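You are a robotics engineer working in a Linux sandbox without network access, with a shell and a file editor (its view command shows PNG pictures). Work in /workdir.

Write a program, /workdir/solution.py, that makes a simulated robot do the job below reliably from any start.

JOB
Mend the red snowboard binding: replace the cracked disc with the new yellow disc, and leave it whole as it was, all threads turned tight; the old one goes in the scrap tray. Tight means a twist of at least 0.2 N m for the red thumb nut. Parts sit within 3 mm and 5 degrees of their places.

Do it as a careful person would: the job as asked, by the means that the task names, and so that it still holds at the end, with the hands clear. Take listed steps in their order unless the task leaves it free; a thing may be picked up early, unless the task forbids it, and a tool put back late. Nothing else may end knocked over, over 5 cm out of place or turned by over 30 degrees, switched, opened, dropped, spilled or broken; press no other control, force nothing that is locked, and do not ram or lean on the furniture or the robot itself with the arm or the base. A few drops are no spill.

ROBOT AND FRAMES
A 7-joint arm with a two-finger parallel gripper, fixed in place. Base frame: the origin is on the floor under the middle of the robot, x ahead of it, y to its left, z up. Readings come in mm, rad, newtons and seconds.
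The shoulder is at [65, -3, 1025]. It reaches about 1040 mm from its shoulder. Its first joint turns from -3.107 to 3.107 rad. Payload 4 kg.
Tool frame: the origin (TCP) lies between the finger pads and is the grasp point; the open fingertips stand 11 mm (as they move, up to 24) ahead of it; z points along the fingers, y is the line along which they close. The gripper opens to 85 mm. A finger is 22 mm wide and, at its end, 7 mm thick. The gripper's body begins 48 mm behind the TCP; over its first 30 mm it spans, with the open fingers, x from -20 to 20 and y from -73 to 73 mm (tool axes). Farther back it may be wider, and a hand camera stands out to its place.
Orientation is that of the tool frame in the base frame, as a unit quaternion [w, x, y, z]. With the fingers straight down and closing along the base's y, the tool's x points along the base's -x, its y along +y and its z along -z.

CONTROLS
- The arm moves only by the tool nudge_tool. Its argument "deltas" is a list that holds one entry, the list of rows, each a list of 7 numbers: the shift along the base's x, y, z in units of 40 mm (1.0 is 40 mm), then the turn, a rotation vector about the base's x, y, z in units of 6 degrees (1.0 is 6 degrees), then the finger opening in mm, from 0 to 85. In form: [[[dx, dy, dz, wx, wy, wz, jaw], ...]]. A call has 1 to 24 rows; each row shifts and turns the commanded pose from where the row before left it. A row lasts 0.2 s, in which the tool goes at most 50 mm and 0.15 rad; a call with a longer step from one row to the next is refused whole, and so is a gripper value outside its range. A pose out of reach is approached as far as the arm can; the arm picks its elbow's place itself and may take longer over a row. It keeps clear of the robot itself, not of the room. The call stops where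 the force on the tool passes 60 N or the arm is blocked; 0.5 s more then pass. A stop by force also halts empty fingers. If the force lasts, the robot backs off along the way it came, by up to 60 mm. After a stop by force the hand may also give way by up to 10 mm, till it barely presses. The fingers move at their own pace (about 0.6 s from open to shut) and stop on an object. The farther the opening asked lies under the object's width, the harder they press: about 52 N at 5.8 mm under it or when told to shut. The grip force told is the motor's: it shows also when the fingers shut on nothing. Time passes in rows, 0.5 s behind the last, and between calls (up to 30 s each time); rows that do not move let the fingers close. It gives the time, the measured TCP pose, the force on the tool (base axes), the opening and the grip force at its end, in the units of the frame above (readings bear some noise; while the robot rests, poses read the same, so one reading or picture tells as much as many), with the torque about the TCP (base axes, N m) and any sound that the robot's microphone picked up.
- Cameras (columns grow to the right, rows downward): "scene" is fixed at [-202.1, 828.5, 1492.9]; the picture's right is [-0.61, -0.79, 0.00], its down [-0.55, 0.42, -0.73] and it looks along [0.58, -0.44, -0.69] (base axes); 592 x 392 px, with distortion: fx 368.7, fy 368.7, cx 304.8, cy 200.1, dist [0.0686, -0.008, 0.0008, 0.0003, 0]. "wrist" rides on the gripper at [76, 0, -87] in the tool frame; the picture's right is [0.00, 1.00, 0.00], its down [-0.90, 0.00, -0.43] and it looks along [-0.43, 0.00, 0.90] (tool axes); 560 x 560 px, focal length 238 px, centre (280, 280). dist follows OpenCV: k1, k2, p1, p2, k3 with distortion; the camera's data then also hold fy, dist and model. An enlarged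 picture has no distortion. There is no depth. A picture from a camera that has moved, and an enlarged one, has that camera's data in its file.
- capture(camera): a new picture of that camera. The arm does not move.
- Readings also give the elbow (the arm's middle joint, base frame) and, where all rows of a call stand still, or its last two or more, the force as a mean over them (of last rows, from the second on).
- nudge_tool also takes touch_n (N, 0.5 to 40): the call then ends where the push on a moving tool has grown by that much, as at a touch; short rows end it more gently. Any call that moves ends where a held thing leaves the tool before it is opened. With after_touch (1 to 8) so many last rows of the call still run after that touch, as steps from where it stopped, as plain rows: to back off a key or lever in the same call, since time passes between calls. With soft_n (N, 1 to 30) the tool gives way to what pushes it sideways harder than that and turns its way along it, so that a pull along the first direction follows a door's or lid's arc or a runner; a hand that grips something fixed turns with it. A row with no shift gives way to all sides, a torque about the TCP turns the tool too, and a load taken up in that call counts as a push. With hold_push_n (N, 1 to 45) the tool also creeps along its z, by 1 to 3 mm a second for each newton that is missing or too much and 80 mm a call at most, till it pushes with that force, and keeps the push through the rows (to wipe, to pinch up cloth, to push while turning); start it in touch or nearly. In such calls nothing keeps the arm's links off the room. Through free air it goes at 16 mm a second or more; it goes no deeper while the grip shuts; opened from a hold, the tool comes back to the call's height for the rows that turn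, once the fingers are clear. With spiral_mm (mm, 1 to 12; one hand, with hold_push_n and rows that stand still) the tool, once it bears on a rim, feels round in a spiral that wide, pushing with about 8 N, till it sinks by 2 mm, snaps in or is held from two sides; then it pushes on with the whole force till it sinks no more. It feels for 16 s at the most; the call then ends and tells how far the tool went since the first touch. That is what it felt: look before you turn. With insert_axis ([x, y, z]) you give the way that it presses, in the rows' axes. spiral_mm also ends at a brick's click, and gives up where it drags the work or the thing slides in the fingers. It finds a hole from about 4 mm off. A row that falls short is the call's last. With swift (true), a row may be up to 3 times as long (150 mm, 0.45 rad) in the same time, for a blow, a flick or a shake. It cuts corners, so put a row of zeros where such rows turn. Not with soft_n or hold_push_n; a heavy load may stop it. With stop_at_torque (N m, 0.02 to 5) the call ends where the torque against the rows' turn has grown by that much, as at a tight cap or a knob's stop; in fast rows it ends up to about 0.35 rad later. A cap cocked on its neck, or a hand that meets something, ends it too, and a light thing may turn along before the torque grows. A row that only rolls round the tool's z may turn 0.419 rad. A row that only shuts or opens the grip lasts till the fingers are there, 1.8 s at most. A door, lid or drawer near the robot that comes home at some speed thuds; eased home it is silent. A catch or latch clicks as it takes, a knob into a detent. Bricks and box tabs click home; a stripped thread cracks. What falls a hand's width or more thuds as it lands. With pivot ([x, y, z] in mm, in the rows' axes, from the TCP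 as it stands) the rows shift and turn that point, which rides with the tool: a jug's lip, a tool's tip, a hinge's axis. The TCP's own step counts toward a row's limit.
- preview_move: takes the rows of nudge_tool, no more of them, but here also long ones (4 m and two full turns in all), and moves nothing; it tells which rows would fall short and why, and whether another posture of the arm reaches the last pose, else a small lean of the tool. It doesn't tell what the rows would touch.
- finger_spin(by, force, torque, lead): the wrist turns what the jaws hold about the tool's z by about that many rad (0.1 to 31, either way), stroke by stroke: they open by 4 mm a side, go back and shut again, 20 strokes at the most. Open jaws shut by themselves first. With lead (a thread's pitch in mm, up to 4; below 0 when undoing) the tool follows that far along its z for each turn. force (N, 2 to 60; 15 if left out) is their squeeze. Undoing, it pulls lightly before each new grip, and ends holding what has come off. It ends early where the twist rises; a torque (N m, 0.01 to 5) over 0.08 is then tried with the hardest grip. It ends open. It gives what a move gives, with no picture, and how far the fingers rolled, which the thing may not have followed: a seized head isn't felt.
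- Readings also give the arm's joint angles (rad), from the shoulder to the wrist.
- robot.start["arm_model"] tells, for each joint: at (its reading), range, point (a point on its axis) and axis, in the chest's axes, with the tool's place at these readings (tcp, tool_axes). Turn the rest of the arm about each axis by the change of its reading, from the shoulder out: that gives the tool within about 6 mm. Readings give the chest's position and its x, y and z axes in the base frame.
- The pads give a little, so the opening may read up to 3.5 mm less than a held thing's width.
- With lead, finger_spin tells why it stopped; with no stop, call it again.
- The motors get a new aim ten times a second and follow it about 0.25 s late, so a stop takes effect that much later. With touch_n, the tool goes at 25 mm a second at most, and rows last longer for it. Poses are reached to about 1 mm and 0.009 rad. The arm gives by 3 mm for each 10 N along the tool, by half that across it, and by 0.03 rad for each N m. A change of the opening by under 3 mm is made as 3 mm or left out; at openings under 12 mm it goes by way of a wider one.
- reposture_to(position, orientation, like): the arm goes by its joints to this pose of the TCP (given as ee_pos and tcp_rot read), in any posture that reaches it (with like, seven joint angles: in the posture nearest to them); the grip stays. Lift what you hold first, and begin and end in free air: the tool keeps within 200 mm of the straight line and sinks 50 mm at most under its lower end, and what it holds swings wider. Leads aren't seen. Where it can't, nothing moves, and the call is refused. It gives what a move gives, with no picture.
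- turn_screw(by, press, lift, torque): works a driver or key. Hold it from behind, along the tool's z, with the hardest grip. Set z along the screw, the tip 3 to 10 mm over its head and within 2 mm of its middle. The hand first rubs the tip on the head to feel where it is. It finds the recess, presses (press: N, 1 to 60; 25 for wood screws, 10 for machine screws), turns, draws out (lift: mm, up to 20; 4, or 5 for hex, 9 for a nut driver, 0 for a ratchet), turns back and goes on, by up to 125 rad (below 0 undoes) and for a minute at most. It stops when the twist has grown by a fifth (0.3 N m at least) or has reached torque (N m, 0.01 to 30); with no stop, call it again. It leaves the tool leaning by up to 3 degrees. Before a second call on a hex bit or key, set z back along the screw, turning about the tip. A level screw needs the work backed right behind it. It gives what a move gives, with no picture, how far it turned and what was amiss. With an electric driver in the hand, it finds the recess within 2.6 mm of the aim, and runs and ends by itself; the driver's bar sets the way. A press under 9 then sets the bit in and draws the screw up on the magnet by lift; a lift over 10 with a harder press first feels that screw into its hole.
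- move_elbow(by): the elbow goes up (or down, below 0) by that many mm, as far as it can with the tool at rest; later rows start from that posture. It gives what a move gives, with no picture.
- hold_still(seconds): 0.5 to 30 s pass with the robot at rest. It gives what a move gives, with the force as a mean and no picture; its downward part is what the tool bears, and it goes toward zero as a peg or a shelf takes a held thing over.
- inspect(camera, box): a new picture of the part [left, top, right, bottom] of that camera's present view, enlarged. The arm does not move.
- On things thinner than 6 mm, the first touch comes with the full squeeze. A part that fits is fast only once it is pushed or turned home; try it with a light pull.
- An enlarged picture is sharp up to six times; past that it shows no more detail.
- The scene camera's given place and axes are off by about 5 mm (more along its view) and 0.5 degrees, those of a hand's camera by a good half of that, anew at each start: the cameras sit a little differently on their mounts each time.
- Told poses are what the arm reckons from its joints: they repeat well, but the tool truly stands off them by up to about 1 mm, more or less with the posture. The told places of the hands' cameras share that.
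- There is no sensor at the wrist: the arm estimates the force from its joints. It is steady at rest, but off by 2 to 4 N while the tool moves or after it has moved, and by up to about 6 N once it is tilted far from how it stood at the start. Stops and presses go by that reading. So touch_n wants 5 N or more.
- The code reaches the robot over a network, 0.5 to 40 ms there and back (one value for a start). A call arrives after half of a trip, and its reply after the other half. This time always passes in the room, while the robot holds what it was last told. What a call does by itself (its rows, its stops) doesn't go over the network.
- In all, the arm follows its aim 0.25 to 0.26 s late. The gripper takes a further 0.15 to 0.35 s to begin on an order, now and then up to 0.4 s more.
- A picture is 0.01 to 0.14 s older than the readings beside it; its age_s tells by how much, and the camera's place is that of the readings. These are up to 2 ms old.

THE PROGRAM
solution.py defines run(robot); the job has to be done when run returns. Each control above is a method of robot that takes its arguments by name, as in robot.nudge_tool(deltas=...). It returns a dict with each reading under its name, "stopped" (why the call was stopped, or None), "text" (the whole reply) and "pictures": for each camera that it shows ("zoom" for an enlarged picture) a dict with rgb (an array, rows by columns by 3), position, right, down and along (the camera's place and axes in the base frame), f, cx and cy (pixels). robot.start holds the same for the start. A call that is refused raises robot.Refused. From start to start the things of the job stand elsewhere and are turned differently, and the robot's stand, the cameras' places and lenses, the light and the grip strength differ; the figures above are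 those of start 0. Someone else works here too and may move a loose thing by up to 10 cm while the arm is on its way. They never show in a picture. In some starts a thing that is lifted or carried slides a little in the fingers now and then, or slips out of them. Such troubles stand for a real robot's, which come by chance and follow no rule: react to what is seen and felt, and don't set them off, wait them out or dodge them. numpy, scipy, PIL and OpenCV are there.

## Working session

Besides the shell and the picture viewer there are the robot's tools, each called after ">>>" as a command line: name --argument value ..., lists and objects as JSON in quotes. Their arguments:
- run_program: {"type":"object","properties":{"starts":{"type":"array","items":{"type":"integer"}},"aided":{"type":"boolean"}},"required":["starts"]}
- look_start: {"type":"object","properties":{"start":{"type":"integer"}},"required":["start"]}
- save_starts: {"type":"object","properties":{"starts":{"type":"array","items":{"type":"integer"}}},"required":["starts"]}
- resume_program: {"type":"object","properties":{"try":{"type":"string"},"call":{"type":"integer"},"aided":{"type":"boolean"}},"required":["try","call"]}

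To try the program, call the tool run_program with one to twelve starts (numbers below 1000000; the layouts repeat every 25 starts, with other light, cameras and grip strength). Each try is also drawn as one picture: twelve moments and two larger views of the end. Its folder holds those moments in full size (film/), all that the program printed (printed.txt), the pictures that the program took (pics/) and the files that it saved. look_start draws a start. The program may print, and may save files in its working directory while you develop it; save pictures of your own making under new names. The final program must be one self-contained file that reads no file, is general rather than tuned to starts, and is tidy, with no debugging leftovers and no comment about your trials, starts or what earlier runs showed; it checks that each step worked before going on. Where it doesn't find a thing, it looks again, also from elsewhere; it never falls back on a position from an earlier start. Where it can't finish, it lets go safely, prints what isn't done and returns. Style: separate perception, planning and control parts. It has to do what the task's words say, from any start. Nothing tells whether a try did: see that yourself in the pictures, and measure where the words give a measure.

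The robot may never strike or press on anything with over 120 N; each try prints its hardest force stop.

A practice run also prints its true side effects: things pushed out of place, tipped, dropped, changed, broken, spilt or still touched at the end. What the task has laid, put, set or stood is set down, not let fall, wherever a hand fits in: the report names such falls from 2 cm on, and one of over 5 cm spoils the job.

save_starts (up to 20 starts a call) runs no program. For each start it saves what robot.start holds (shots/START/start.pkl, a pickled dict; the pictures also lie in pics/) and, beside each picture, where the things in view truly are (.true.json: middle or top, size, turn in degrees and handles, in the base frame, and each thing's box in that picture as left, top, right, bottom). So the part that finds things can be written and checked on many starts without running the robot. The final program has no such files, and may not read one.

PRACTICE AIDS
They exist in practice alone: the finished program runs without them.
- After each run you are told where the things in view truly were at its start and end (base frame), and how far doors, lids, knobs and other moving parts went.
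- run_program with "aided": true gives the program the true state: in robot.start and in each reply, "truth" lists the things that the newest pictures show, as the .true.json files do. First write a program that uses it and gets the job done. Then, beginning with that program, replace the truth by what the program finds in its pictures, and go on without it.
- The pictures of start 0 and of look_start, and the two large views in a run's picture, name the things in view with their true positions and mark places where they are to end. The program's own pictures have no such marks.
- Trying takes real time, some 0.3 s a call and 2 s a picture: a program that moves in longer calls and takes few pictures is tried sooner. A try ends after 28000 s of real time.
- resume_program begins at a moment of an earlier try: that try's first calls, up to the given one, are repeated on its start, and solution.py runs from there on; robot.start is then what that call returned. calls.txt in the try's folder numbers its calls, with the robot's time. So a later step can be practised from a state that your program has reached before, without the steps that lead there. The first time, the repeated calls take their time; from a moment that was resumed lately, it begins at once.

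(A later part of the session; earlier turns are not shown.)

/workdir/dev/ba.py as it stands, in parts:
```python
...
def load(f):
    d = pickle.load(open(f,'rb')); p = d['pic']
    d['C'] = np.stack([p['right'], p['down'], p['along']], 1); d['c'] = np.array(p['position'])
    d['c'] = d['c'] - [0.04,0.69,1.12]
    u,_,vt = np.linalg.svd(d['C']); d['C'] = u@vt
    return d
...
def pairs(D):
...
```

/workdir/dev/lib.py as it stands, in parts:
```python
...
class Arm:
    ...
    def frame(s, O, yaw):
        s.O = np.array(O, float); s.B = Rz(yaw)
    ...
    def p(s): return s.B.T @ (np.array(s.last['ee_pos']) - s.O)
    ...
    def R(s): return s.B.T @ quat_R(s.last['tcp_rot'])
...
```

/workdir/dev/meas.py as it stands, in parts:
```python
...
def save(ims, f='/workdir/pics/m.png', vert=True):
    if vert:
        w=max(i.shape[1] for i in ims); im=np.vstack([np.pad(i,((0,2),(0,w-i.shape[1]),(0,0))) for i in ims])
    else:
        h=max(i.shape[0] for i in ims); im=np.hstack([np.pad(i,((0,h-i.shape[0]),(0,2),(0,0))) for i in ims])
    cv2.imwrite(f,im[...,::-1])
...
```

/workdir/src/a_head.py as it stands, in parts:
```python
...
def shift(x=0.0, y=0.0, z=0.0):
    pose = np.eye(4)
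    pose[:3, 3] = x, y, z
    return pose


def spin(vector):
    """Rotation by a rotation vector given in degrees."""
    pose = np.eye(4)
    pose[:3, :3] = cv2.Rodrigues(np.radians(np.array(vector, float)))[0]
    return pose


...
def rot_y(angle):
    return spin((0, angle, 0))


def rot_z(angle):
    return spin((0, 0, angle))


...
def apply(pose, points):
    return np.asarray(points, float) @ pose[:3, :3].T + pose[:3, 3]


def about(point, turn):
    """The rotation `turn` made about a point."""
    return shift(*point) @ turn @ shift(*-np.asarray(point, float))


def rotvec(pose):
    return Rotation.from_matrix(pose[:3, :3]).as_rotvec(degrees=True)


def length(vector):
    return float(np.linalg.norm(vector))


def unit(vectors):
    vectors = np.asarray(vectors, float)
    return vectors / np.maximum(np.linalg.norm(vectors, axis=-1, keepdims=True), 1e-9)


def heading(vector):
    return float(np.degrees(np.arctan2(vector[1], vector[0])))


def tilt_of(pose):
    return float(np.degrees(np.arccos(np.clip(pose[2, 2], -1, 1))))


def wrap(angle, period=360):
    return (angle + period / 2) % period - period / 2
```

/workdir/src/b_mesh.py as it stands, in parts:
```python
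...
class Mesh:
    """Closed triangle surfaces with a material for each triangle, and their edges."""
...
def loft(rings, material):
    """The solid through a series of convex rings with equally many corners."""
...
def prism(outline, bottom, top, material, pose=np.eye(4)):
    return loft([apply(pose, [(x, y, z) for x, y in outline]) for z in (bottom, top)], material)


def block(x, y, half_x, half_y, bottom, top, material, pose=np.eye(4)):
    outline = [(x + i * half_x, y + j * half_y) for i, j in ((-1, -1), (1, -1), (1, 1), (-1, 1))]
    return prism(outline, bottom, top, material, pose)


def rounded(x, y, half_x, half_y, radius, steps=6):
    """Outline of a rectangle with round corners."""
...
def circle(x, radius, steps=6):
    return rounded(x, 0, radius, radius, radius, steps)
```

View /workdir/pics/m.png

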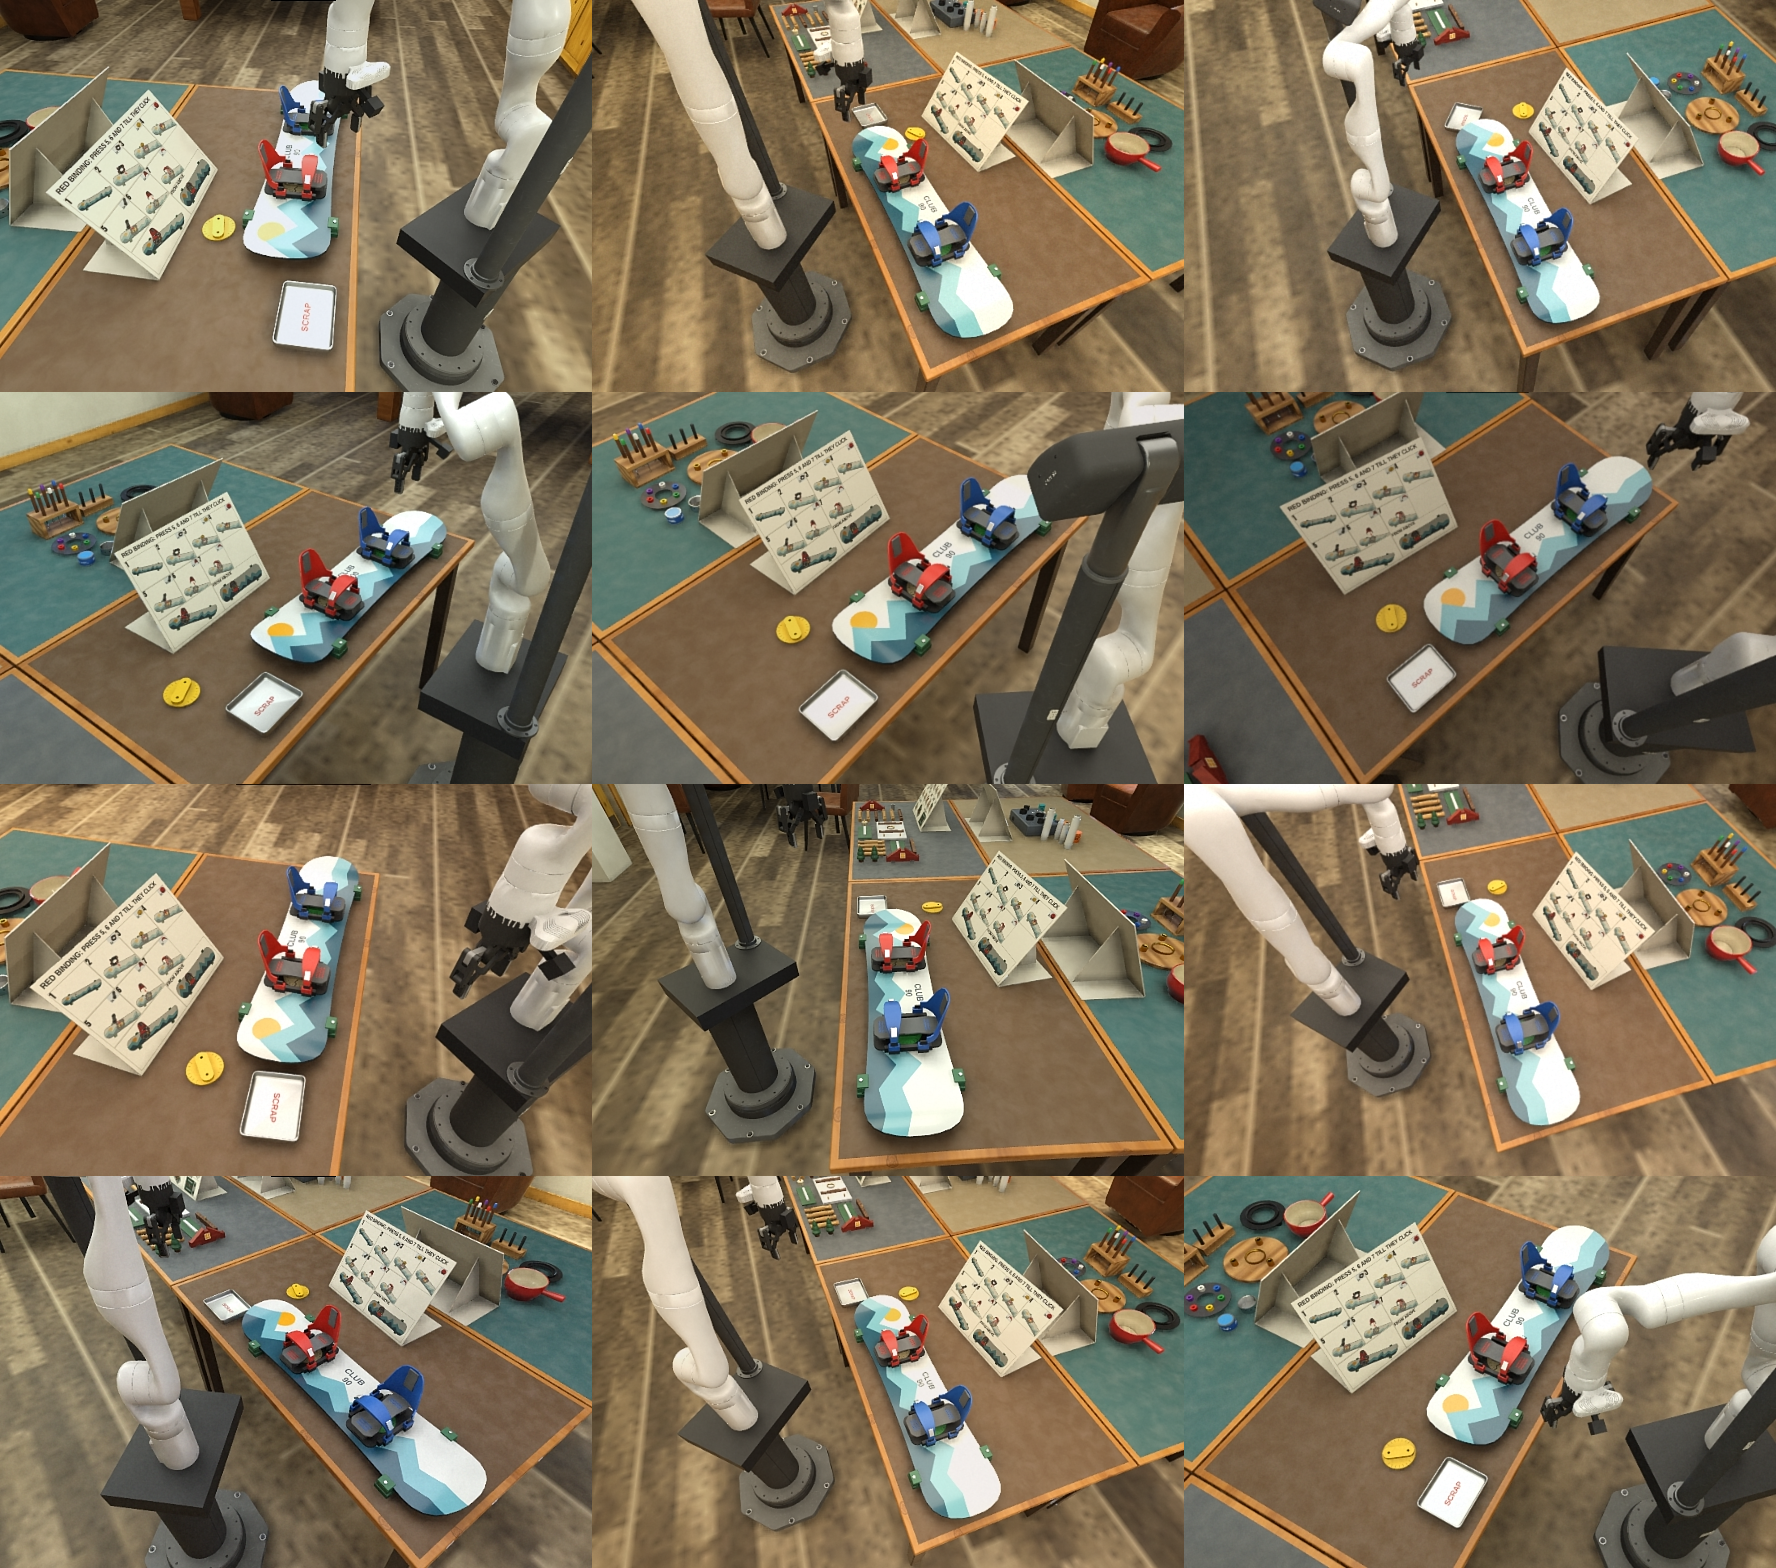

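```bash
cd /workdir; cat > dev/layouts.py <<'E'
import json, pickle, numpy as np
def layout(k):
    T={}
    for c in ('wrist','scene'):
        for t in json.load(open(f'/workdir/shots/{k}/pics/000_{c}.true.json'))['things']: T[t['name']]=t
    return T
if __name__=='__main__':
    for k in range(13):
        T=layout(k); b=T['red baseplate']; yaw=b['yaw']+90
        s=np.array(T['red highback']['centre'][:2])-b['centre'][:2]; a=np.degrees(np.arctan2(s[1],s[0]))
        yaw=yaw+180*round((a-yaw)/180); c,sn=np.cos(np.radians(yaw)),np.sin(np.radians(yaw)); R=np.array([[c,-sn],[sn,c]])
        O=np.array(b['centre'][:2])-R@[4.2,0]; f=lambda p:(R.T@(np.array(p[:2])-O)).round().tolist()
        y=T.get('yellow disc'); t=T.get('bind scrap'); st=pickle.load(open(f'/workdir/shots/{k}/start.pkl','rb'))
        print(k,O.round(),yaw,'robot',f([60,0]),'disc',y and (f(y['centre']),y['yaw']+90-yaw,round(np.hypot(y['centre'][0]-60,y['centre'][1]))),'tray',t and (f(t['top']),t['yaw']-yaw),'tcp',f(st['ee_pos']),st['ee_pos'][2],st['joint angles'][6],st['chest position'][2])
E
python3 dev/layouts.py; tail -25 runs/009_start0/printed.txt | cut -c1-260; tail -5 runs/009_start0/calls.txt | cut -c1-200
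```

```text
0 [449. 350.] 45.0 robot [-523.0, 28.0] disc ([193.0, 170.0], -75.0, 730) tray ([-75.0, 400.0], -90.0) tcp [-112.0, 150.0] 1060.6 2.054 1024.9
1 [343. 385.] 45.0 robot [-472.0, -72.0] disc ([183.0, 247.0], -60.0, 729) tray ([40.0, 438.0], 92.0) tcp [-139.0, -15.0] 1108.4 2.189 1024.7
2 [343. 385.] 45.0 robot [-472.0, -72.0] disc ([221.0, 327.0], 71.0, 800) tray ([-27.0, 365.0], -127.0) tcp [-241.0, 228.0] 1150.7 1.452 1025.0
3 [515.  80.] 0.0 robot [-455.0, -80.0] disc ([116.0, 488.0], -64.0, 805) tray ([-75.0, 400.0], -90.0) tcp [-139.0, -107.0] 1147.6 -2.36 1024.7
4 [484. 314.] 45.0 robot [-522.0, 78.0] disc ([182.0, 320.0], -24.0, 745) tray ([-75.0, 400.0], -90.0) tcp [-296.0, -253.0] 1063.7 -2.782 1024.8
5 [378. 491.] 45.0 robot [-572.0, -122.0] disc ([127.0, 361.0], 154.0, 850) tray ([-75.0, 400.0], -90.0) tcp [-187.0, -289.0] 1150.7 2.581 1024.9
6 [484. 456.] 45.0 robot [-622.0, -23.0] disc ([164.0, 311.0], -53.0, 854) tray ([-25.0, 371.0], 95.0) tcp [-360.0, 241.0] 1103.1 1.567 1024.8
7 [449. 421.] 45.0 robot [-573.0, -23.0] disc ([179.0, 391.0], 186.0, 858) tray ([-75.0, 400.0], -90.0) tcp [-247.0, 98.0] 1142.3 2.007 1024.7
8 [449. 421.] 45.0 robot [-573.0, -23.0] disc ([128.0, 388.0], 197.0, 812) tray ([-75.0, 400.0], -90.0) tcp [-256.0, 130.0] 1091.3 1.913 1024.7
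9 [343. 385.] 45.0 robot [-472.0, -72.0] disc ([196.0, 327.0], 71.0, 779) tray ([-75.0, 400.0], -90.0) tcp [-256.0, 243.0] 1125.5 1.384 1024.9
10 [413. 456.] 45.0 robot [-572.0, -73.0] disc ([167.0, 318.0], 9.0, 836) tray ([-74.0, 400.0], -90.0) tcp [-284.0, 251.0] 1105.9 1.527 1024.8
11 [449. 491.] 45.0 robot [-622.0, -72.0] disc ([107.0, 375.0], 216.0, 855) tray ([-75.0, 400.0], -90.0) tcp [-284.0, 228.0] 1047.0 1.635 1024.8
12 [413. 456.] 45.0 robot [-572.0, -73.0] disc ([146.0, 444.0], -65.0, 884) tray ([-74.0, 400.0], -90.0) tcp [-159.0, 30.0] 1086.7 2.114 1024.8
[414.4] go p=[ 30.6   5.  859.6] e=[ 0.1  0.7 40.8] F=[-1.6 -0.8  1.2] T=[-0.06 -0.13  0.03] w=24.8 g=51.9 j7=3.061 out of reach, approached as far as the arm can: row 1 (row 1: joint 6, 7 at its end (1 is 
[415.1] go p=[ 39.5   9.4 847.8] e=[-0.1  0.4 40.2] F=[-1.1 -0.9  0.1] T=[ 0.11 -0.08 -0.05] w=24.8 g=51.6 j7=3.06 out of reach, approached as far as the arm can: row 1 (row 1: joint 7 at its end (1 is at 
[416.1] go p=[ 43.6  10.5 838.8] e=[-0.1  0.6 39.7] F=[-0.9 -1.5  0. ] T=[ 0.17 -0.08  0.  ] w=24.8 g=51.8 j7=3.058 out of reach, approached as far as the arm can: row 1 (row 1: joint 7 at its end (1 is at 
[417.8] grip p=[ 43.6  10.6 838.8] e=[-0.1  0.6 39.7] F=[-1.1 -1.5  0.1] T=[ 0.18 -0.09 -0.01] w=37.4 g=0.3 j7=3.058 mean force: [0.35, -1.74, 0.04]
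[418.5] go p=[ 45.5  11.  839.9] e=[-0.1  0.6 39.7] F=[-1.6 -0.4  0.2] T=[-0.03 -0.17  0.01] w=37.4 g=0.1 j7=3.063 out of reach, approached as far as the arm can: row 1 (row 1: joint 7 at its end (1 is at 
   T red thumb nut [-25.5   0.  794. ] {'size': [25.0, 24.0, 10.0], 'yaw': -45.0, 'tilt': 0, 'foot_top_z': [789.0, 799.0]}
[419.5] go p=[-25.9  -0.1 859.7] e=[-0.3  0.3 39.7] F=[-1.4 -0.8 -0.3] T=[ 0.19 -0.18 -0.06] w=37.4 g=0.0 j7=2.908 
[420.2] go p=[-24.9   0.4 830.8] e=[-0.1  0.4 39.7] F=[-1.2 -1.5  0.8] T=[ 0.24 -0.17 -0.22] w=37.4 g=0.1 j7=2.913 
[421.1] go p=[-26.1  -0.1 814.6] e=[-0.   0.5 39.7] F=[-0.2 -1.2  1.5] T=[ 0.15  0.04 -0.09] w=37.4 g=0.1 j7=2.906 
[485.9] spin p=[-24.7   0.6 815.9] e=[-0.7 -0.3 29.8] F=[-1.1  0.3  0.6] T=[-0.11 -0.13 -0.1 ] w=37.4 g=0.0 j7=2.864 mean force: [-1.09, -0.62, 0.57] | fingers rolled: -9.268 | strokes: 5
    keys {'stopped': None, 'mean force': [-1.09, -0.62, 0.57], 'fingers rolled': -9.268, 'strokes': 5}
   T red thumb nut [-25.5   0.  795. ] {'size': [25.0, 24.0, 10.0], 'yaw': 125.0, 'tilt': 0, 'foot_top_z': [790.0, 800.0]}
[556.1] spin p=[-24.9  -0.1 819.1] e=[ 0.4 -0.7 20.2] F=[-1.6 -0.3  0.4] T=[-0.09 -0.23 -0.1 ] w=37.4 g=0.1 j7=2.812 mean force: [-0.92, -1.33, 0.37] | fingers rolled: -12.392 | strokes: 5
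    keys {'stopped': None, 'mean force': [-0.92, -1.33, 0.37], 'fingers rolled': -12.392, 'strokes': 5}
   T red thumb nut [-25.5   0.  797. ] {'size': [25.0, 24.0, 10.0], 'yaw': 113.0, 'tilt': 0, 'foot_top_z': [792.0, 802.0]}
[557.1] go p=[-24.9   0.1 860.1] e=[ 0.3 -0.9 20.2] F=[-0.3 -1.6  0.7] T=[ 0.12 -0.11 -0.1 ] w=37.4 g=0.2 j7=2.854 
[559.2] go p=[-17.9   1.1 859.6] e=[ 0.1 -0.6 48.9] F=[-1.3 -1.6  0.4] T=[ 0.08 -0.12  0.08] w=37.4 g=0.0 j7=3.063 out of reach, approached as far as the arm can: row 5 (row 5: joint 6, 7 at its end (1 is 
[559.9] go p=[-17.9   1.1 859.9] e=[ 0.1 -0.6 48.9] F=[-1.2 -1.6  0.3] T=[ 0.08 -0.11  0.07] w=37.4 g=0.1 j7=3.061 out of reach, approached as far as the arm can: row 1 (row 1: joint 6, 7 at its end (1 is 
[560.7] go p=[-17.9   1.1 859.9] e=[ 0.1 -0.6 48.9] F=[-1.2 -1.5  0.3] T=[ 0.08 -0.11  0.07] w=37.4 g=0.1 j7=3.061 out of reach, approached as far as the arm can: row 1 (row 1: joint 6, 7 at its end (1 is 
[561.4] go p=[-17.9   1.1 859.9] e=[ 0.1 -0.6 48.9] F=[-1.3 -1.6  0.3] T=[ 0.08 -0.11  0.07] w=37.4 g=0.2 j7=3.061 out of reach, approached as far as the arm can: row 1 (row 1: joint 6, 7 at its end (1 is 
[562.1] go p=[-17.9   1.1 859.9] e=[ 0.1 -0.6 48.9] F=[-1.3 -1.6  0.3] T=[ 0.09 -0.12  0.07] w=37.4 g=0.1 j7=3.061 out of reach, approached as far as the arm can: row 1 (row 1: joint 6, 7 at its end (1 is 
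[563.4] grip p=[-17.9   1.1 859.9] e=[ 0.1 -0.6 48.9] F=[-1.2 -1.5  0.3] T=[ 0.08 -0.11  0.07] w=37.4 g=0.1 j7=3.061 mean force: [0.22, -1.94, 0.31]
[564.1] go p=[-17.9   1.1 859.9] e=[ 0.1 -0.6 48.9] F=[-1.2 -1.5  0.3] T=[ 0.08 -0.11  0.07] w=37.4 g=0.1 j7=3.061 out of reach, approached as far as the arm can: row 1 (row 1: joint 6, 7 at its end (1 is 
   T red thumb nut [-25.5   0.  797. ] {'size': [25.0, 24.0, 10.0], 'yaw': 113.0, 'tilt': 0, 'foot_top_z': [792.0, 802.0]}
[581.4] go p=[-36.1  39.2 930.2] e=[ -0.1 -34.5 -40. ] F=[-0.6 -1.4 -0.5] T=[ 0.13 -0.27 -0.16] w=85.3 g=0.2 j7=1.011 
245 579.2 s nudge_tool
246 580.1 s nudge_tool
247 580.1 s capture
248 580.2 s inspect
249 581.4 s nudge_tool
```

```bash
cd /workdir; cp dev/lib.py dev/lib_old.py
git init -q 2>/dev/null; printf 'runs\nshots\npics\nstart0\n' > .gitignore
cat > src/c_hand.py <<'E'
RIGHT_ANGLES = (0, 90, 180, 270)
NOTHING = np.eye(4)


def ribbon(inner, outer, material):
    """The solid between two strips, each given as a series of point pairs."""
    return loft(np.concatenate([inner, np.asarray(outer)[:, ::-1]], axis=1), material)


def mirrored(rows):
    """A series of points from the plane y = 0 outward, completed by its mirror image."""
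    rows = np.array(rows, float)
    return np.vstack([rows[:0:-1] * (1, -1, 1), rows])


STRAP_X, HIGHBACK_X, SOCKET_Y, STUD_X, BAR_TOP = -34.8, 39.3, 62.5, 25.0, 17.0


def tabs(x):
    return [block(x, side * SOCKET_Y, 8.8, 1.8, 18.2, 44.2, DARK) for side in (-1, 1)]


def baseplate_mesh():
    solids = [prism(rounded(4.2, 0, 90.4, 52.3, 21.2, 4), 0, 5, DARK)]
    for side in (-1, 1):
        solids.append(block(2.2, side * 53.8, 61.5, 5.7, 5, 17, DARK))
        for x in (STRAP_X, HIGHBACK_X):
            solids += [block(x, side * SOCKET_Y, 13.8, 6.3, 17.8, 32.8, RED),
                       block(x, side * SOCKET_Y, 9.7, 2.6, 31.8, 32.85, SLOT),
                       block(x, side * SOCKET_Y, 13.8, 6.3, 5, 17.8, DARK)]
    for x in (-64.2, 68.2):
        solids.append(loft([[(u, v, z) for u, v in circle(x, radius, 3)]
                            for z, radius in ((5, 4), (10.6, 4), (14, 1.9))], RED))
    return Mesh(solids)


HIGHBACK_FOOT = mirrored([(90.4, 0, 35.5), (89.4, 12.7, 35.5), (86.7, 25.8, 35.5), (81.8, 37.8, 35.5),
                          (75.7, 47.9, 35.5), (68.2, 55.7, 35.5), (58.8, 61.8, 35.5), (46.8, 64.2, 35.5)])
HIGHBACK_RIM = mirrored([(106.4, 0, 136.6), (105.2, 12.7, 136.6), (101.8, 24.7, 136.2), (94.5, 36.7, 128.4),
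                         (83.9, 47.1, 105.9), (68.4, 57.4, 67.8), (62.4, 60.5, 58.2), (45.8, 64.7, 55.8)])
WALL = 3.9


def highback_mesh():
    inner = np.stack([HIGHBACK_FOOT, HIGHBACK_RIM], 1)
    outward = unit(np.cross(np.gradient(HIGHBACK_FOOT, axis=0), (0, 0, 1)))
    return Mesh([ribbon(inner, inner - WALL * outward[:, None], RED),
                 block(-2.05, 0, 2.05, 15.2, 0, 58.3, GREY, shift(92.3, 0, 74.3) @ rot_y(9.2))] + tabs(HIGHBACK_X))
E
cat > src/g_arm.py <<'E'
# ================================================================ control: the arm

DOWNWARD = np.diag([1.0, -1.0, -1.0, 1.0])


def hand_pose(point, facing, tilt=0.0):
    """Fingers down with the camera's side toward `facing`, the tips swung that way by `tilt`."""
    return shift(*point) @ rot_z(facing) @ rot_y(-tilt) @ DOWNWARD


def lean_and_facing(pose):
    """Splits a tool's orientation into a lean away from straight down and a heading."""
    axis = np.cross((0, 0, -1), pose[:3, 2])
    lean = unit(axis) * tilt_of(pose @ DOWNWARD)
    return lean, heading((spin(-lean) @ pose)[:3, 0])


class Arm:
    """Moves the tool and keeps the latest readings, all in the frame `self.frame`."""

    def __init__(self, robot):
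        self.robot, self.frame, self.reply = robot, np.eye(4), robot.start
        self.aim, self.jaw = self.tool, 85.0

    @property
    def tool(self):
        pose = shift(*self.reply["ee_pos"])
        pose[:3, :3] = Rotation.from_quat(np.roll(self.reply["tcp_rot"], -1)).as_matrix()
        return inv(self.frame) @ pose

    @property
    def force(self):
        return self.frame[:3, :3].T @ self.reply["wrist_force"]

    @property
    def width(self):
        return float(self.reply["grip_width"])

    @property
    def post(self):
        """A point on the first joint's axis, level with the shoulder."""
        return apply(inv(self.frame), np.add(self.reply["chest position"], (60, 0, 0)))

    def reframe(self, frame):
        """Go over to a frame given in the present one."""
        self.frame, self.aim = self.frame @ frame, inv(frame) @ self.aim

    def twist(self, pose):
        """How far the camera is turned from pointing away from the robot."""
        return wrap(lean_and_facing(pose)[1] - heading(pose[:3, 3] - self.post))

    def route(self, goal, step):
        """Poses from the aim to the goal, turning the way that the last joint allows."""
        (lean, facing), (goal_lean, goal_facing) = lean_and_facing(self.aim), lean_and_facing(goal)
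        joint = np.degrees(self.reply["joint angles"][6])
        swing = wrap(heading(goal[:3, 3] - self.post) - heading(self.aim[:3, 3] - self.post))
        turn = wrap(joint + goal_facing - facing - swing) - joint + swing
        if abs(wrap(turn)) < 15:
            turn = wrap(turn)
        offset = goal[:3, 3] - self.aim[:3, 3]
        count = int(max(length(offset) / step, np.hypot(turn, length(goal_lean - lean)) / 7)) + 1
        return [shift(*self.aim[:3, 3] + t * offset) @ spin(lean + t * (goal_lean - lean))
                @ hand_pose((0, 0, 0), facing + t * turn) for t in np.arange(1, count + 1) / count]

    def send(self, poses, **options):
        """Run through the poses; returns why that ended early, or None."""
        for first in range(0, len(poses), 24):
            rows = []
            for pose in poses[first:first + 24]:
                offset, turn = pose[:3, 3] - self.aim[:3, 3], rotvec(pose @ inv(self.aim))
                rows.append([*self.frame[:3, :3] @ offset / 40, *self.frame[:3, :3] @ turn / 6, self.jaw])
                self.aim = pose
            self.reply = self.robot.nudge_tool(deltas=[np.array(rows).tolist()], **options)
            if self.reply["stopped"] or options.keys() - {"touch_n"}:
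                self.aim = self.tool
            if self.reply["stopped"]:
                return self.reply["stopped"]
        return None

    def move(self, goal, step=40.0, **options):
        return self.send(self.route(goal, step), **options)

    def rest(self, rows=2, **options):
        return self.send([self.aim] * rows, **options)

    def set_jaw(self, opening):
        self.jaw = float(np.clip(opening, 0, 85))
        return self.rest(3)
E
cat > dev/exp.py <<'E'
# experiment helpers
import pickle, time
from PIL import Image
np.set_printoptions(suppress=True, linewidth=200, precision=1)
def log(a, tag=''):
    r=a.reply; T=a.tool; lean,fac=lean_and_facing(T)
    extra=[l for l in r['text'].split('\n') if not l.startswith(('time_s','ee_pos','tcp_rot','wrist_','grip_w','grasp_f','joint a','elbow','chest','truth','joints allow','mean force'))]
    print(f"[{r['time_s']:.0f}] {tag} p={T[:3,3]} l={lean[:2]} f={fac:.1f} F={a.force} T={np.round(a.frame[:3,:3].T@r['wrist_torque'],2).tolist()} w={a.width} g={r['grasp_force']} {' | '.join(x[:110] for x in extra)}")
def truth(a,*names,cams=('wrist',)):
    seen={}
    for c in cams:
        t=a.robot.capture(camera=c).get('truth') or []
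        for x in (t['things'] if isinstance(t,dict) else t): seen[x['name']]=x
    for n,x in seen.items():
        if not names or any(k in n for k in names):
            print('    T',n,apply(inv(a.frame),x.get('centre',x.get('top'))),'yaw',x.get('yaw'),'tilt',x.get('tilt'),x.get('foot_top_z'))
def shot(a,name,box=None,cam='wrist'):
    r=a.robot.capture(camera=cam) if box is None else a.robot.inspect(camera=cam,box=box)
    pic=list(r['pictures'].values())[0]
    pickle.dump(dict(pic=pic,tool=a.tool,frame=a.frame,jaw=a.width,truth=r.get('truth')),open(name+'.pkl','wb')); Image.fromarray(pic['rgb']).save(name+'.png')
E
cat > dev/e1.py <<'E'
def run(robot):
    a=Arm(robot); a.reframe(shift(449,350,772)@rot_z(45))
    G=hand_pose((-35,0,90),90)
    a.jaw=62; a.move(shift(0,0,120)@G); log(a,'above')
    a.move(shift(0,0,30)@G); a.move(G,10); a.rest(); log(a,'at')
    a.set_jaw(0); log(a,'shut')
    def pull():
        for k in range(3):
            a.move(shift(0,0,1.5)@a.aim,1.5); log(a,' pull')
            if 'heard' in a.reply['text']: break
        a.move(shift(a.aim[0,3]-G[0,3],a.aim[1,3]-G[1,3],22)@G@rot_z(0),5)
    pull(); log(a,'out'); shot(a,'strap_held')
    for d in [(0,0,0),(0,1,0),(0,-1,0),(1,0,0),(-1,0,0),(0,2,0),(0,-2,0),(2,0,0),(-2,0,0),(0,0,2),(0,3,0)]:
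        H=shift(d[0],d[1],0)@about((-35,0,0),rot_z(d[2]))@G
        a.move(shift(0,0,20)@H); a.rest(); print(d)
        a.move(shift(0,0,-3)@H,2,touch_n=7); log(a,' down')
        if a.tool[2,3]<98:
            if 'heard' not in a.reply['text']:
                a.rest(8,hold_push_n=25); log(a,' push')
            a.move(shift(0,0,22)@H,3); log(a,' out')
        else:
            a.rest(5,hold_push_n=15,spiral_mm=4); log(a,' spiral')
            a.move(shift(0,0,G[2,3]+22-a.aim[2,3])@a.aim,3); log(a,' out')
E
cat > dev/mk.sh <<'E'
#!/bin/bash
# mk.sh exp-file : sources + experiment helpers + experiment -> solution.py
cd /workdir; python3 - "$@" <<'P'
import sys,glob
t='\n\n'.join(open(f).read().strip('\n')+'\n' for f in sorted(glob.glob('src/*.py'))+(['dev/exp.py']+sys.argv[1:] if sys.argv[1:] else []))
open('solution.py','w').write(t); compile(t,'solution.py','exec')
P
E
chmod +x dev/mk.sh; dev/mk.sh dev/e1.py
```

```text
(no output)
```

>>> run_program --starts '[0]' --aided true

```text
start 0: the program ran to its end; ended at 98 s after 65 calls; force stops 0; side effects: bind red strap is still touched; picture: runs/012_start0/film.png
truly, at the start (base frame, mm): red baseplate middle [452.0, 353.0, 788.0], turned -45.0 degrees; yellow disc middle [465.0, 607.0, 748.0], turned -120.0 degrees; red-striped footbed middle [452.0, 353.0, 792.0], turned -45.0 degrees; red highback middle [497.0, 398.0, 849.0], turned -45.0 degrees; red strap middle [424.0, 325.0, 829.0], turned -45.0 degrees; cracked disc middle [449.0, 350.0, 781.0], turned -45.0 degrees; bind scrap top [113.0, 580.0, 744.0], turned -45.0 degrees; scrap tray middle [113.0, 580.0, 752.0], turned -45.0 degrees
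truly, at the end (base frame, mm): red baseplate middle [452.0, 353.0, 788.0], turned -45.0 degrees; yellow disc middle [465.0, 607.0, 748.0], turned -120.0 degrees; red-striped footbed middle [452.0, 353.0, 792.0], turned -45.0 degrees; red highback middle [497.0, 398.0, 849.0], turned -45.0 degrees; red strap middle [424.0, 325.0, 829.0], turned -45.0 degrees; cracked disc middle [449.0, 350.0, 781.0], turned -45.0 degrees; bind scrap top [113.0, 580.0, 744.0], turned -45.0 degrees; blue-striped footbed middle [678.0, 127.0, 792.0], turned -45.0 degrees; blue baseplate middle [678.0, 127.0, 788.0], turned -45.0 degrees; blue highback middle [723.0, 172.0, 849.0], turned -45.0 degrees; scrap tray middle [113.0, 580.0, 752.0], turned -45.0 degrees; leaflet middle [618.0, 708.0, 873.0], turned -47.0 degrees
p=[-34.7  -0.1  90.4] l=[ 0.  -0.1] f=90.0 F=[-8.  -0.4 24.1] T=[-0.04, -0.03, -0.12] w=43.6 g=51.6 
[59]  out p=[-34.8  -0.   90.5] l=[ 0.  -0.1] f=90.0 F=[  3.6  -3.9 -14.2] T=[-0.04, -0.58, -0.06] w=43.6 g=51.4 
(0, -2, 0)
[63]  down p=[-34.7  -0.1  90.5] l=[ 0.1 -0.1] f=90.0 F=[-2.8  2.5  1.6] T=[-0.04, -0.34, -0.14] w=43.6 g=51.3 stopped in row 7: the force on the tool changed by as much as was asked; the commanded pose now lies on the ro
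[65]  push p=[-34.6  -0.1  90.4] l=[ 0.1 -0.1] f=90.0 F=[-9.   2.8 23.5] T=[-0.06, -0.03, -0.12] w=43.6 g=51.9 
[67]  out p=[-34.8  -0.1  90.5] l=[ 0.1 -0.1] f=90.0 F=[  3.6   5.7 -15.1] T=[-0.14, -0.54, -0.14] w=43.6 g=51.7 
(2, 0, 0)
[71]  down p=[-34.6  -0.1  90.5] l=[ 0.3 -0. ] f=90.0 F=[-5.2  3.3  1.4] T=[-0.15, -0.36, -0.08] w=43.6 g=51.6 stopped in row 7: the force on the tool changed by as much as was asked; the commanded pose now lies on the ro
[73]  push p=[-34.6  -0.1  90.4] l=[ 0.1 -0.1] f=90.0 F=[-11.7   3.5  24.9] T=[-0.1, 0.01, -0.1] w=43.6 g=52.1 
[75]  out p=[-34.6  -0.1  90.5] l=[0.1 0. ] f=90.0 F=[ -3.7   2.7 -13.9] T=[0.09, -0.6, -0.11] w=43.6 g=51.4 
(-2, 0, 0)
[78]  down p=[-34.6  -0.1  90.5] l=[ 0.  -0.1] f=90.0 F=[-2.5  1.8  1.1] T=[-0.13, -0.3, -0.11] w=43.6 g=51.0 stopped in row 7: the force on the tool changed by as much as was asked; the commanded pose now lies on the ro
[80]  push p=[-34.6  -0.1  90.4] l=[ 0.  -0.1] f=90.0 F=[-7.3  3.  24.4] T=[-0.13, 0.04, -0.14] w=43.6 g=52.1 
[83]  out p=[-34.8  -0.1  90.5] l=[ 0.  -0.1] f=90.0 F=[  7.1   1.1 -14.9] T=[-0.08, -0.66, -0.14] w=43.6 g=51.1 
(0, 0, 2)
[86]  down p=[-34.7  -0.2  90.5] l=[ 0.  -0.1] f=90.1 F=[-1.6  0.5  1.4] T=[-0.09, -0.36, -0.17] w=43.6 g=51.6 stopped in row 7: the force on the tool changed by as much as was asked; the commanded pose now lies on the ro
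[88]  push p=[-34.6  -0.1  90.4] l=[ 0.  -0.1] f=90.1 F=[-8.6  0.6 25.1] T=[-0.07, -0.01, -0.15] w=43.6 g=51.9 
[90]  out p=[-34.7  -0.2  90.5] l=[ 0.  -0.1] f=90.2 F=[  3.    1.6 -15.7] T=[-0.09, -0.62, -1.15] w=43.6 g=51.6 
(0, 3, 0)
[94]  down p=[-34.7  -0.1  90.5] l=[ 0.  -0.1] f=90.1 F=[-1.4 -2.1  0.8] T=[-0.08, -0.36, -0.09] w=43.6 g=51.7 stopped in row 7: the force on the tool changed by as much as was asked; the commanded pose now lies on the ro
[96]  push p=[-34.7  -0.1  90.4] l=[ 0.  -0.1] f=90.1 F=[-7.8 -4.8 24.4] T=[0.01, -0.02, -0.02] w=43.6 g=51.9 
[98]  out p=[-34.7  -0.1  90.5] l=[-0.1 -0.1] f=90.1 F=[  4.   -9.5 -14.5] T=[-0.11, -0.62, -0.09] w=43.6 g=51.2
```

```bash
cd /workdir; head -16 runs/012_start0/printed.txt | cut -c1-330; sed -n 1,20p runs/012_start0/calls.txt | tr '\n' ';'; grep -n "pull\|pop" runs/007_start0/printed.txt | cut -c1-200 | head -20
```

```text
[2] above p=[-35.1  -0.7 209.5] l=[-0.1  0.1] f=90.0 F=[-1.3 -0.   0.5] T=[-0.08, -0.08, 0.0] w=62.3 g=0.0 
[5] at p=[-34.7   0.1  90.1] l=[-0.2 -0.1] f=90.1 F=[-1.3 -0.6  1. ] T=[0.12, -0.15, 0.02] w=62.3 g=0.1 
[7] shut p=[-34.6   0.1  90.4] l=[-0.2 -0.1] f=90.1 F=[-1.3 -0.6  1.2] T=[0.11, -0.17, 0.0] w=43.6 g=51.6 
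[8]  pull p=[-34.6   0.1  90.4] l=[-0.2 -0.1] f=90.1 F=[-0.9 -0.6 -1.4] T=[0.13, -0.2, 0.0] w=43.6 g=51.8 
[9]  pull p=[-34.6   0.1  90.4] l=[-0.2 -0.1] f=90.1 F=[-0.2 -0.6 -7. ] T=[0.12, -0.23, 0.0] w=43.6 g=51.1 
[10]  pull p=[-34.4  -0.1  95. ] l=[-0.2 -0.2] f=90.1 F=[-1.6  0.5 -0.2] T=[-0.08, -0.16, 0.0] w=43.6 g=51.2 heard: pop
[11] out p=[-34.7   0.1 112.9] l=[-0.2 -0.1] f=90.1 F=[ 0.2 -0.9 -0.9] T=[0.11, 0.08, -0.07] w=43.6 g=51.0 
(0, 0, 0)
[16]  down p=[-34.5  -0.   91.6] l=[-0.2 -0.1] f=90.1 F=[-1.5 -0.1  2.1] T=[-0.04, -0.31, -0.07] w=43.6 g=51.8 stopped in row 12: the force on the tool changed by as much as was asked; the commanded pose now lies on the r
[18]  push p=[-34.6  -0.2  90.5] l=[-0.2 -0.1] f=90.1 F=[-8.1  0.8 24. ] T=[-0.13, -0.07, -0.07] w=43.6 g=52.0 heard: snap
[20]  out p=[-34.7  -0.2  90.5] l=[-0.2 -0.2] f=90.1 F=[  5.2  -1.1 -15.2] T=[-0.33, -0.64, -0.07] w=43.6 g=51.5 
(0, 1, 0)
[24]  down p=[-34.7  -0.2  90.5] l=[-0.1 -0. ] f=90.1 F=[-1.4 -1.7  1.9] T=[-0.13, -0.4, -0.05] w=43.6 g=50.9 stopped in row 8: the force on the tool changed by as much as was asked; the commanded pose now lies on the ro
[26]  push p=[-34.7  -0.2  90.5] l=[-0.1 -0. ] f=90.1 F=[-6.3 -2.3 24.9] T=[-0.3, -0.06, -0.04] w=43.6 g=51.9 
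[28]  out p=[-34.8  -0.1  90.5] l=[-0.1 -0. ] f=90.1 F=[  4.   -4.5 -15. ] T=[-0.29, -0.64, -0.03] w=43.6 g=52.0 
(0, -1, 0)
1 1.9 s nudge_tool;2 3.0 s nudge_tool;3 4.4 s nudge_tool;4 5.3 s nudge_tool;5 7.0 s nudge_tool;6 7.9 s nudge_tool;7 8.8 s nudge_tool;8 9.8 s nudge_tool;9 11.1 s nudge_tool;10 11.1 s capture;11 12.0 s nudge_tool;12 12.9 s nudge_tool;13 16.1 s nudge_tool;14 18.2 s nudge_tool;15 20.3 s nudge_tool;16 21.0 s nudge_tool;17 21.9 s nudge_tool;18 24.0 s nudge_tool;19 26.1 s nudge_tool;20 28.2 s nudge_tool;18:[150.0] go p=[ 10.   -0.  813.2] e=[  -0.2    0.2 -179.8] F=[-1.1 -1.   0.5] T=[ 0.18 -0.06  0.  ] w=53.6 g=51.7 j7=-0.145 heard: pop
```

```bash
cd /workdir; ls -l --time-style=full-iso runs/012_start0 | cut -c30-; stat -c '%y %n' solution.py; grep -m1 "stopped in row" runs/012_start0/printed.txt; for d in runs/0*; do echo $d $(stat -c '%y' $d/film.png | cut -c12-19) $(tail -1 $d/calls.txt); done
```

```text
345 1970-01-01 00:00:00.000000000 +0000 calls.txt
096 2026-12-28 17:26:22.756429996 +0000 film
879 1970-01-01 00:00:00.000000000 +0000 film.png
096 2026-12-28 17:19:34.131165461 +0000 pics
803 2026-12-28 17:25:14.648427506 +0000 printed.txt
977 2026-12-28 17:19:05.606625661 +0000 solution.py
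338 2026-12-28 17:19:34.145663840 +0000 strap_held.pkl
303 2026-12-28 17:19:34.332415068 +0000 strap_held.png
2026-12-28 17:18:30.052412719 +0000 solution.py
[16]  down p=[-34.5  -0.   91.6] l=[-0.2 -0.1] f=90.1 F=[-1.5 -0.1  2.1] T=[-0.04, -0.31, -0.07] w=43.6 g=51.8 stopped in row 12: the force on the tool changed by as much as was asked; the commanded pose now lies on the r
runs/002_start0 00:00:00 27 29.3 s nudge_tool
runs/003_start0 00:00:00 7 5.2 s inspect
runs/004_start0 00:00:00 104 78.0 s capture
runs/005_start0 00:00:00 130 101.7 s capture
runs/006_start0 00:00:00 43 39.4 s inspect
runs/007_start0 00:00:00 183 198.0 s nudge_tool
runs/008_start0 00:00:00 195 338.7 s capture
runs/009_start0 00:00:00 249 581.4 s nudge_tool
runs/010_start0 00:00:00 313 726.4 s nudge_tool
runs/011_start0 00:00:00 30 41.1 s nudge_tool
runs/012_start0 00:00:00 65 98.2 s nudge_tool
```

```bash
cd /workdir; cat > dev/e1.py <<'E'
def run(robot):
    a=Arm(robot); a.reframe(shift(449,350,772)@rot_z(45)); a.jaw=0
    G=hand_pose((-34.7,0,90.4),90)
    log(a,'start'); print(a.reply['text'][-400:])
    def steps(d,n):
        for k in range(n):
            a.move(shift(0,0,d)@a.aim,5); log(a,f' step {d*(k+1)}')
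            if 'heard' in a.reply['text'] or a.reply['stopped']: break
    steps(4,12)
    a.aim=a.tool; a.move(shift(0,0,20)@G); log(a,'out')
    a.move(shift(0,0,-3)@G,5,touch_n=7); log(a,'down'); print(a.reply['text'][-400:])
    steps(-1.5,8); steps(3,12)
E
dev/mk.sh dev/e1.py
```

```text
(no output)
```

>>> resume_program --try "012_start0" --call 14 --aided true

```text
start 0: the program ran to its end; ended at 35 s after 21 calls; force stops 0; side effects: bind red strap is still touched; picture: runs/013_start0/film.png
truly, at the start (base frame, mm): red baseplate middle [452.0, 353.0, 788.0], turned -45.0 degrees; yellow disc middle [465.0, 607.0, 748.0], turned -120.0 degrees; red-striped footbed middle [452.0, 353.0, 792.0], turned -45.0 degrees; red highback middle [497.0, 398.0, 849.0], turned -45.0 degrees; red strap middle [424.0, 325.0, 829.0], turned -45.0 degrees; cracked disc middle [449.0, 350.0, 781.0], turned -45.0 degrees; bind scrap top [113.0, 580.0, 744.0], turned -45.0 degrees; scrap tray middle [113.0, 580.0, 752.0], turned -45.0 degrees
truly, at the end (base frame, mm): red baseplate middle [452.0, 353.0, 788.0], turned -45.0 degrees; yellow disc middle [465.0, 607.0, 748.0], turned -120.0 degrees; red-striped footbed middle [452.0, 353.0, 792.0], turned -45.0 degrees; red highback middle [497.0, 398.0, 849.0], turned -45.0 degrees; red strap middle [424.0, 325.0, 836.0], turned -45.0 degrees; cracked disc middle [449.0, 350.0, 781.0], turned -45.0 degrees; bind scrap top [113.0, 580.0, 744.0], turned -45.0 degrees; blue-striped footbed middle [678.0, 127.0, 792.0], turned -45.0 degrees; blue baseplate middle [678.0, 127.0, 788.0], turned -45.0 degrees; blue highback middle [723.0, 172.0, 849.0], turned -45.0 degrees; scrap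 tray middle [113.0, 580.0, 752.0], turned -45.0 degrees; leaflet middle [618.0, 708.0, 873.0], turned -47.0 degrees
 w=43.6 g=51.7 
[22]  step 20 p=[-34.8  -0.1  90.3] l=[-0.2 -0.1] f=90.1 F=[  2.3   0.6 -15.6] T=[-0.15, -0.54, -0.08] w=43.6 g=51.0 
[22]  step 24 p=[-34.4  -0.2 102.1] l=[-0.2 -0.1] f=90.1 F=[-1.2 -0.9  0.5] T=[0.11, -0.11, -0.1] w=43.6 g=51.8 heard: pop
[23] out p=[-34.8   0.8 110.4] l=[ 0.2 -0.2] f=90.1 F=[-0.4 -0.8 -0.6] T=[0.07, -0.06, -0.28] w=43.6 g=51.4 
[25] down p=[-34.2   0.2  92. ] l=[ 0.2 -0.2] f=90.1 F=[-1.3 -0.6  1.9] T=[-0.1, -0.31, 0.08] w=43.6 g=51.7 stopped in row 5: the force on the tool changed by as much as was asked; the commanded pose now lies on the ro
oint angles: [0.799, 0.613, 0.117, 1.632, -0.091, 0.901, 1.712]
elbow: [232.8, 170.1, 1368.8]
joints allow a turn about the tool's z of: [5.585, -2.269]
chest position: [0.0, 0.4, 1024.9]
chest axes: [[1.0, 0.0, 0.0], [0.0, 1.0, 0.0], [0.0, 0.0, 1.0]]
stopped in row 5: the force on the tool changed by as much as was asked; the commanded pose now lies on the row's line, as far along as the tool got
[26]  step -1.5 p=[-34.7   0.1  91.8] l=[ 0.2 -0.3] f=90.1 F=[-1.7 -0.6  4.9] T=[-0.13, -0.39, 0.11] w=43.6 g=51.5 
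[26]  step -3.0 p=[-34.3   0.1  91.6] l=[ 0.2 -0.4] f=90.1 F=[-2.4 -0.4  7.1] T=[-0.15, -0.4, 0.1] w=43.6 g=51.6 
[27]  step -4.5 p=[-34.2  -0.   91.6] l=[ 0.1 -0.5] f=90.1 F=[-1.7 -0.3  8.5] T=[-0.13, -0.37, 0.11] w=43.6 g=52.3 
[28]  step -6.0 p=[-34.2   0.2  91.5] l=[ 0.1 -0.5] f=90.1 F=[-2.3 -1.2 12.1] T=[-0.14, -0.31, 0.11] w=43.6 g=51.5 
[28]  step -7.5 p=[-33.9   0.1  91.5] l=[ 0.1 -0.5] f=90.1 F=[-3.1 -0.3 14. ] T=[-0.13, -0.3, 0.11] w=43.6 g=51.3 
[29]  step -9.0 p=[-34.    0.1  91.4] l=[ 0.2 -0.4] f=90.1 F=[-4.  -1.3 17.3] T=[-0.13, -0.22, 0.11] w=43.6 g=51.8 
[30]  step -10.5 p=[-34.6  -0.1  90.6] l=[ 0.1 -0.5] f=90.1 F=[-6.   0.5 17.3] T=[-0.24, -0.38, 0.1] w=43.6 g=51.6 heard: snap
[31]  step 3 p=[-34.6  -0.1  90.6] l=[ 0.1 -0.5] f=90.1 F=[-5.6  0.5 12.6] T=[-0.23, -0.47, 0.12] w=43.6 g=51.7 
[31]  step 6 p=[-34.6  -0.1  90.6] l=[ 0.1 -0.5] f=90.1 F=[-3.8  0.4  7. ] T=[-0.25, -0.56, 0.12] w=43.6 g=51.7 
[32]  step 9 p=[-34.6  -0.1  90.6] l=[ 0.1 -0.5] f=90.1 F=[-2.4  0.3  1.3] T=[-0.23, -0.63, 0.13] w=43.6 g=52.2 
[33]  step 12 p=[-34.6  -0.1  90.6] l=[ 0.2 -0.5] f=90.1 F=[ 1.1  0.  -7.4] T=[-0.21, -0.82, 0.14] w=43.6 g=52.0 
[34]  step 15 p=[-34.7  -0.1  90.6] l=[ 0.2 -0.4] f=90.1 F=[  1.7  -0.4 -15.7] T=[-0.21, -0.91, 0.14] w=43.6 g=51.5 
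[35]  step 18 p=[-34.7   0.4  98.5] l=[ 0.4 -0.1] f=90.2 F=[ 4.1  0.7 -0.5] T=[-0.19, -0.23, 0.16] w=43.6 g=52.2 heard: pop
```

```bash
cd /workdir; python3 - <<'E'
s=open('src/g_arm.py').read()
s=s.replace('''            if self.reply["stopped"] or options.keys() - {"touch_n"}:
                self.aim = self.tool
            if self.reply["stopped"]:
                return''','''            if self.reply["stopped"]:
                self.aim = self.tool
                return''')
open('src/g_arm.py','w').write(s)
E
cat > dev/e1.py <<'E'
def run(robot):
    a=Arm(robot); a.reframe(shift(449,350,772)@rot_z(45)); a.jaw=0
    G=hand_pose((-34.7,0,90.4),90)
    for d in [(0,1,0),(0,-1,0),(1,0,0),(-1,0,0),(0,2,0),(0,-2,0),(2,0,0),(-2,0,0),(0,0,2),(0,3,0),(3,0,0)]:
        H=shift(d[0],d[1],0)@about((-35,0,0),rot_z(d[2]))@G
        a.move(shift(0,0,19)@H); a.aim=a.tool; a.move(shift(0,0,18)@H); log(a,str(d))
        a.move(shift(0,0,-5)@H,5,touch_n=7); log(a,' down')
    H=shift(2.5,2.5,0)@G
    a.move(shift(0,0,19)@H); a.move(shift(0,0,-5)@H,5,touch_n=7); log(a,' down')
    a.rest(5,hold_push_n=12,spiral_mm=4); log(a,' spiral'); print(a.reply['text'][-300:])
E
dev/mk.sh dev/e1.py
```

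```text
(no output)
```

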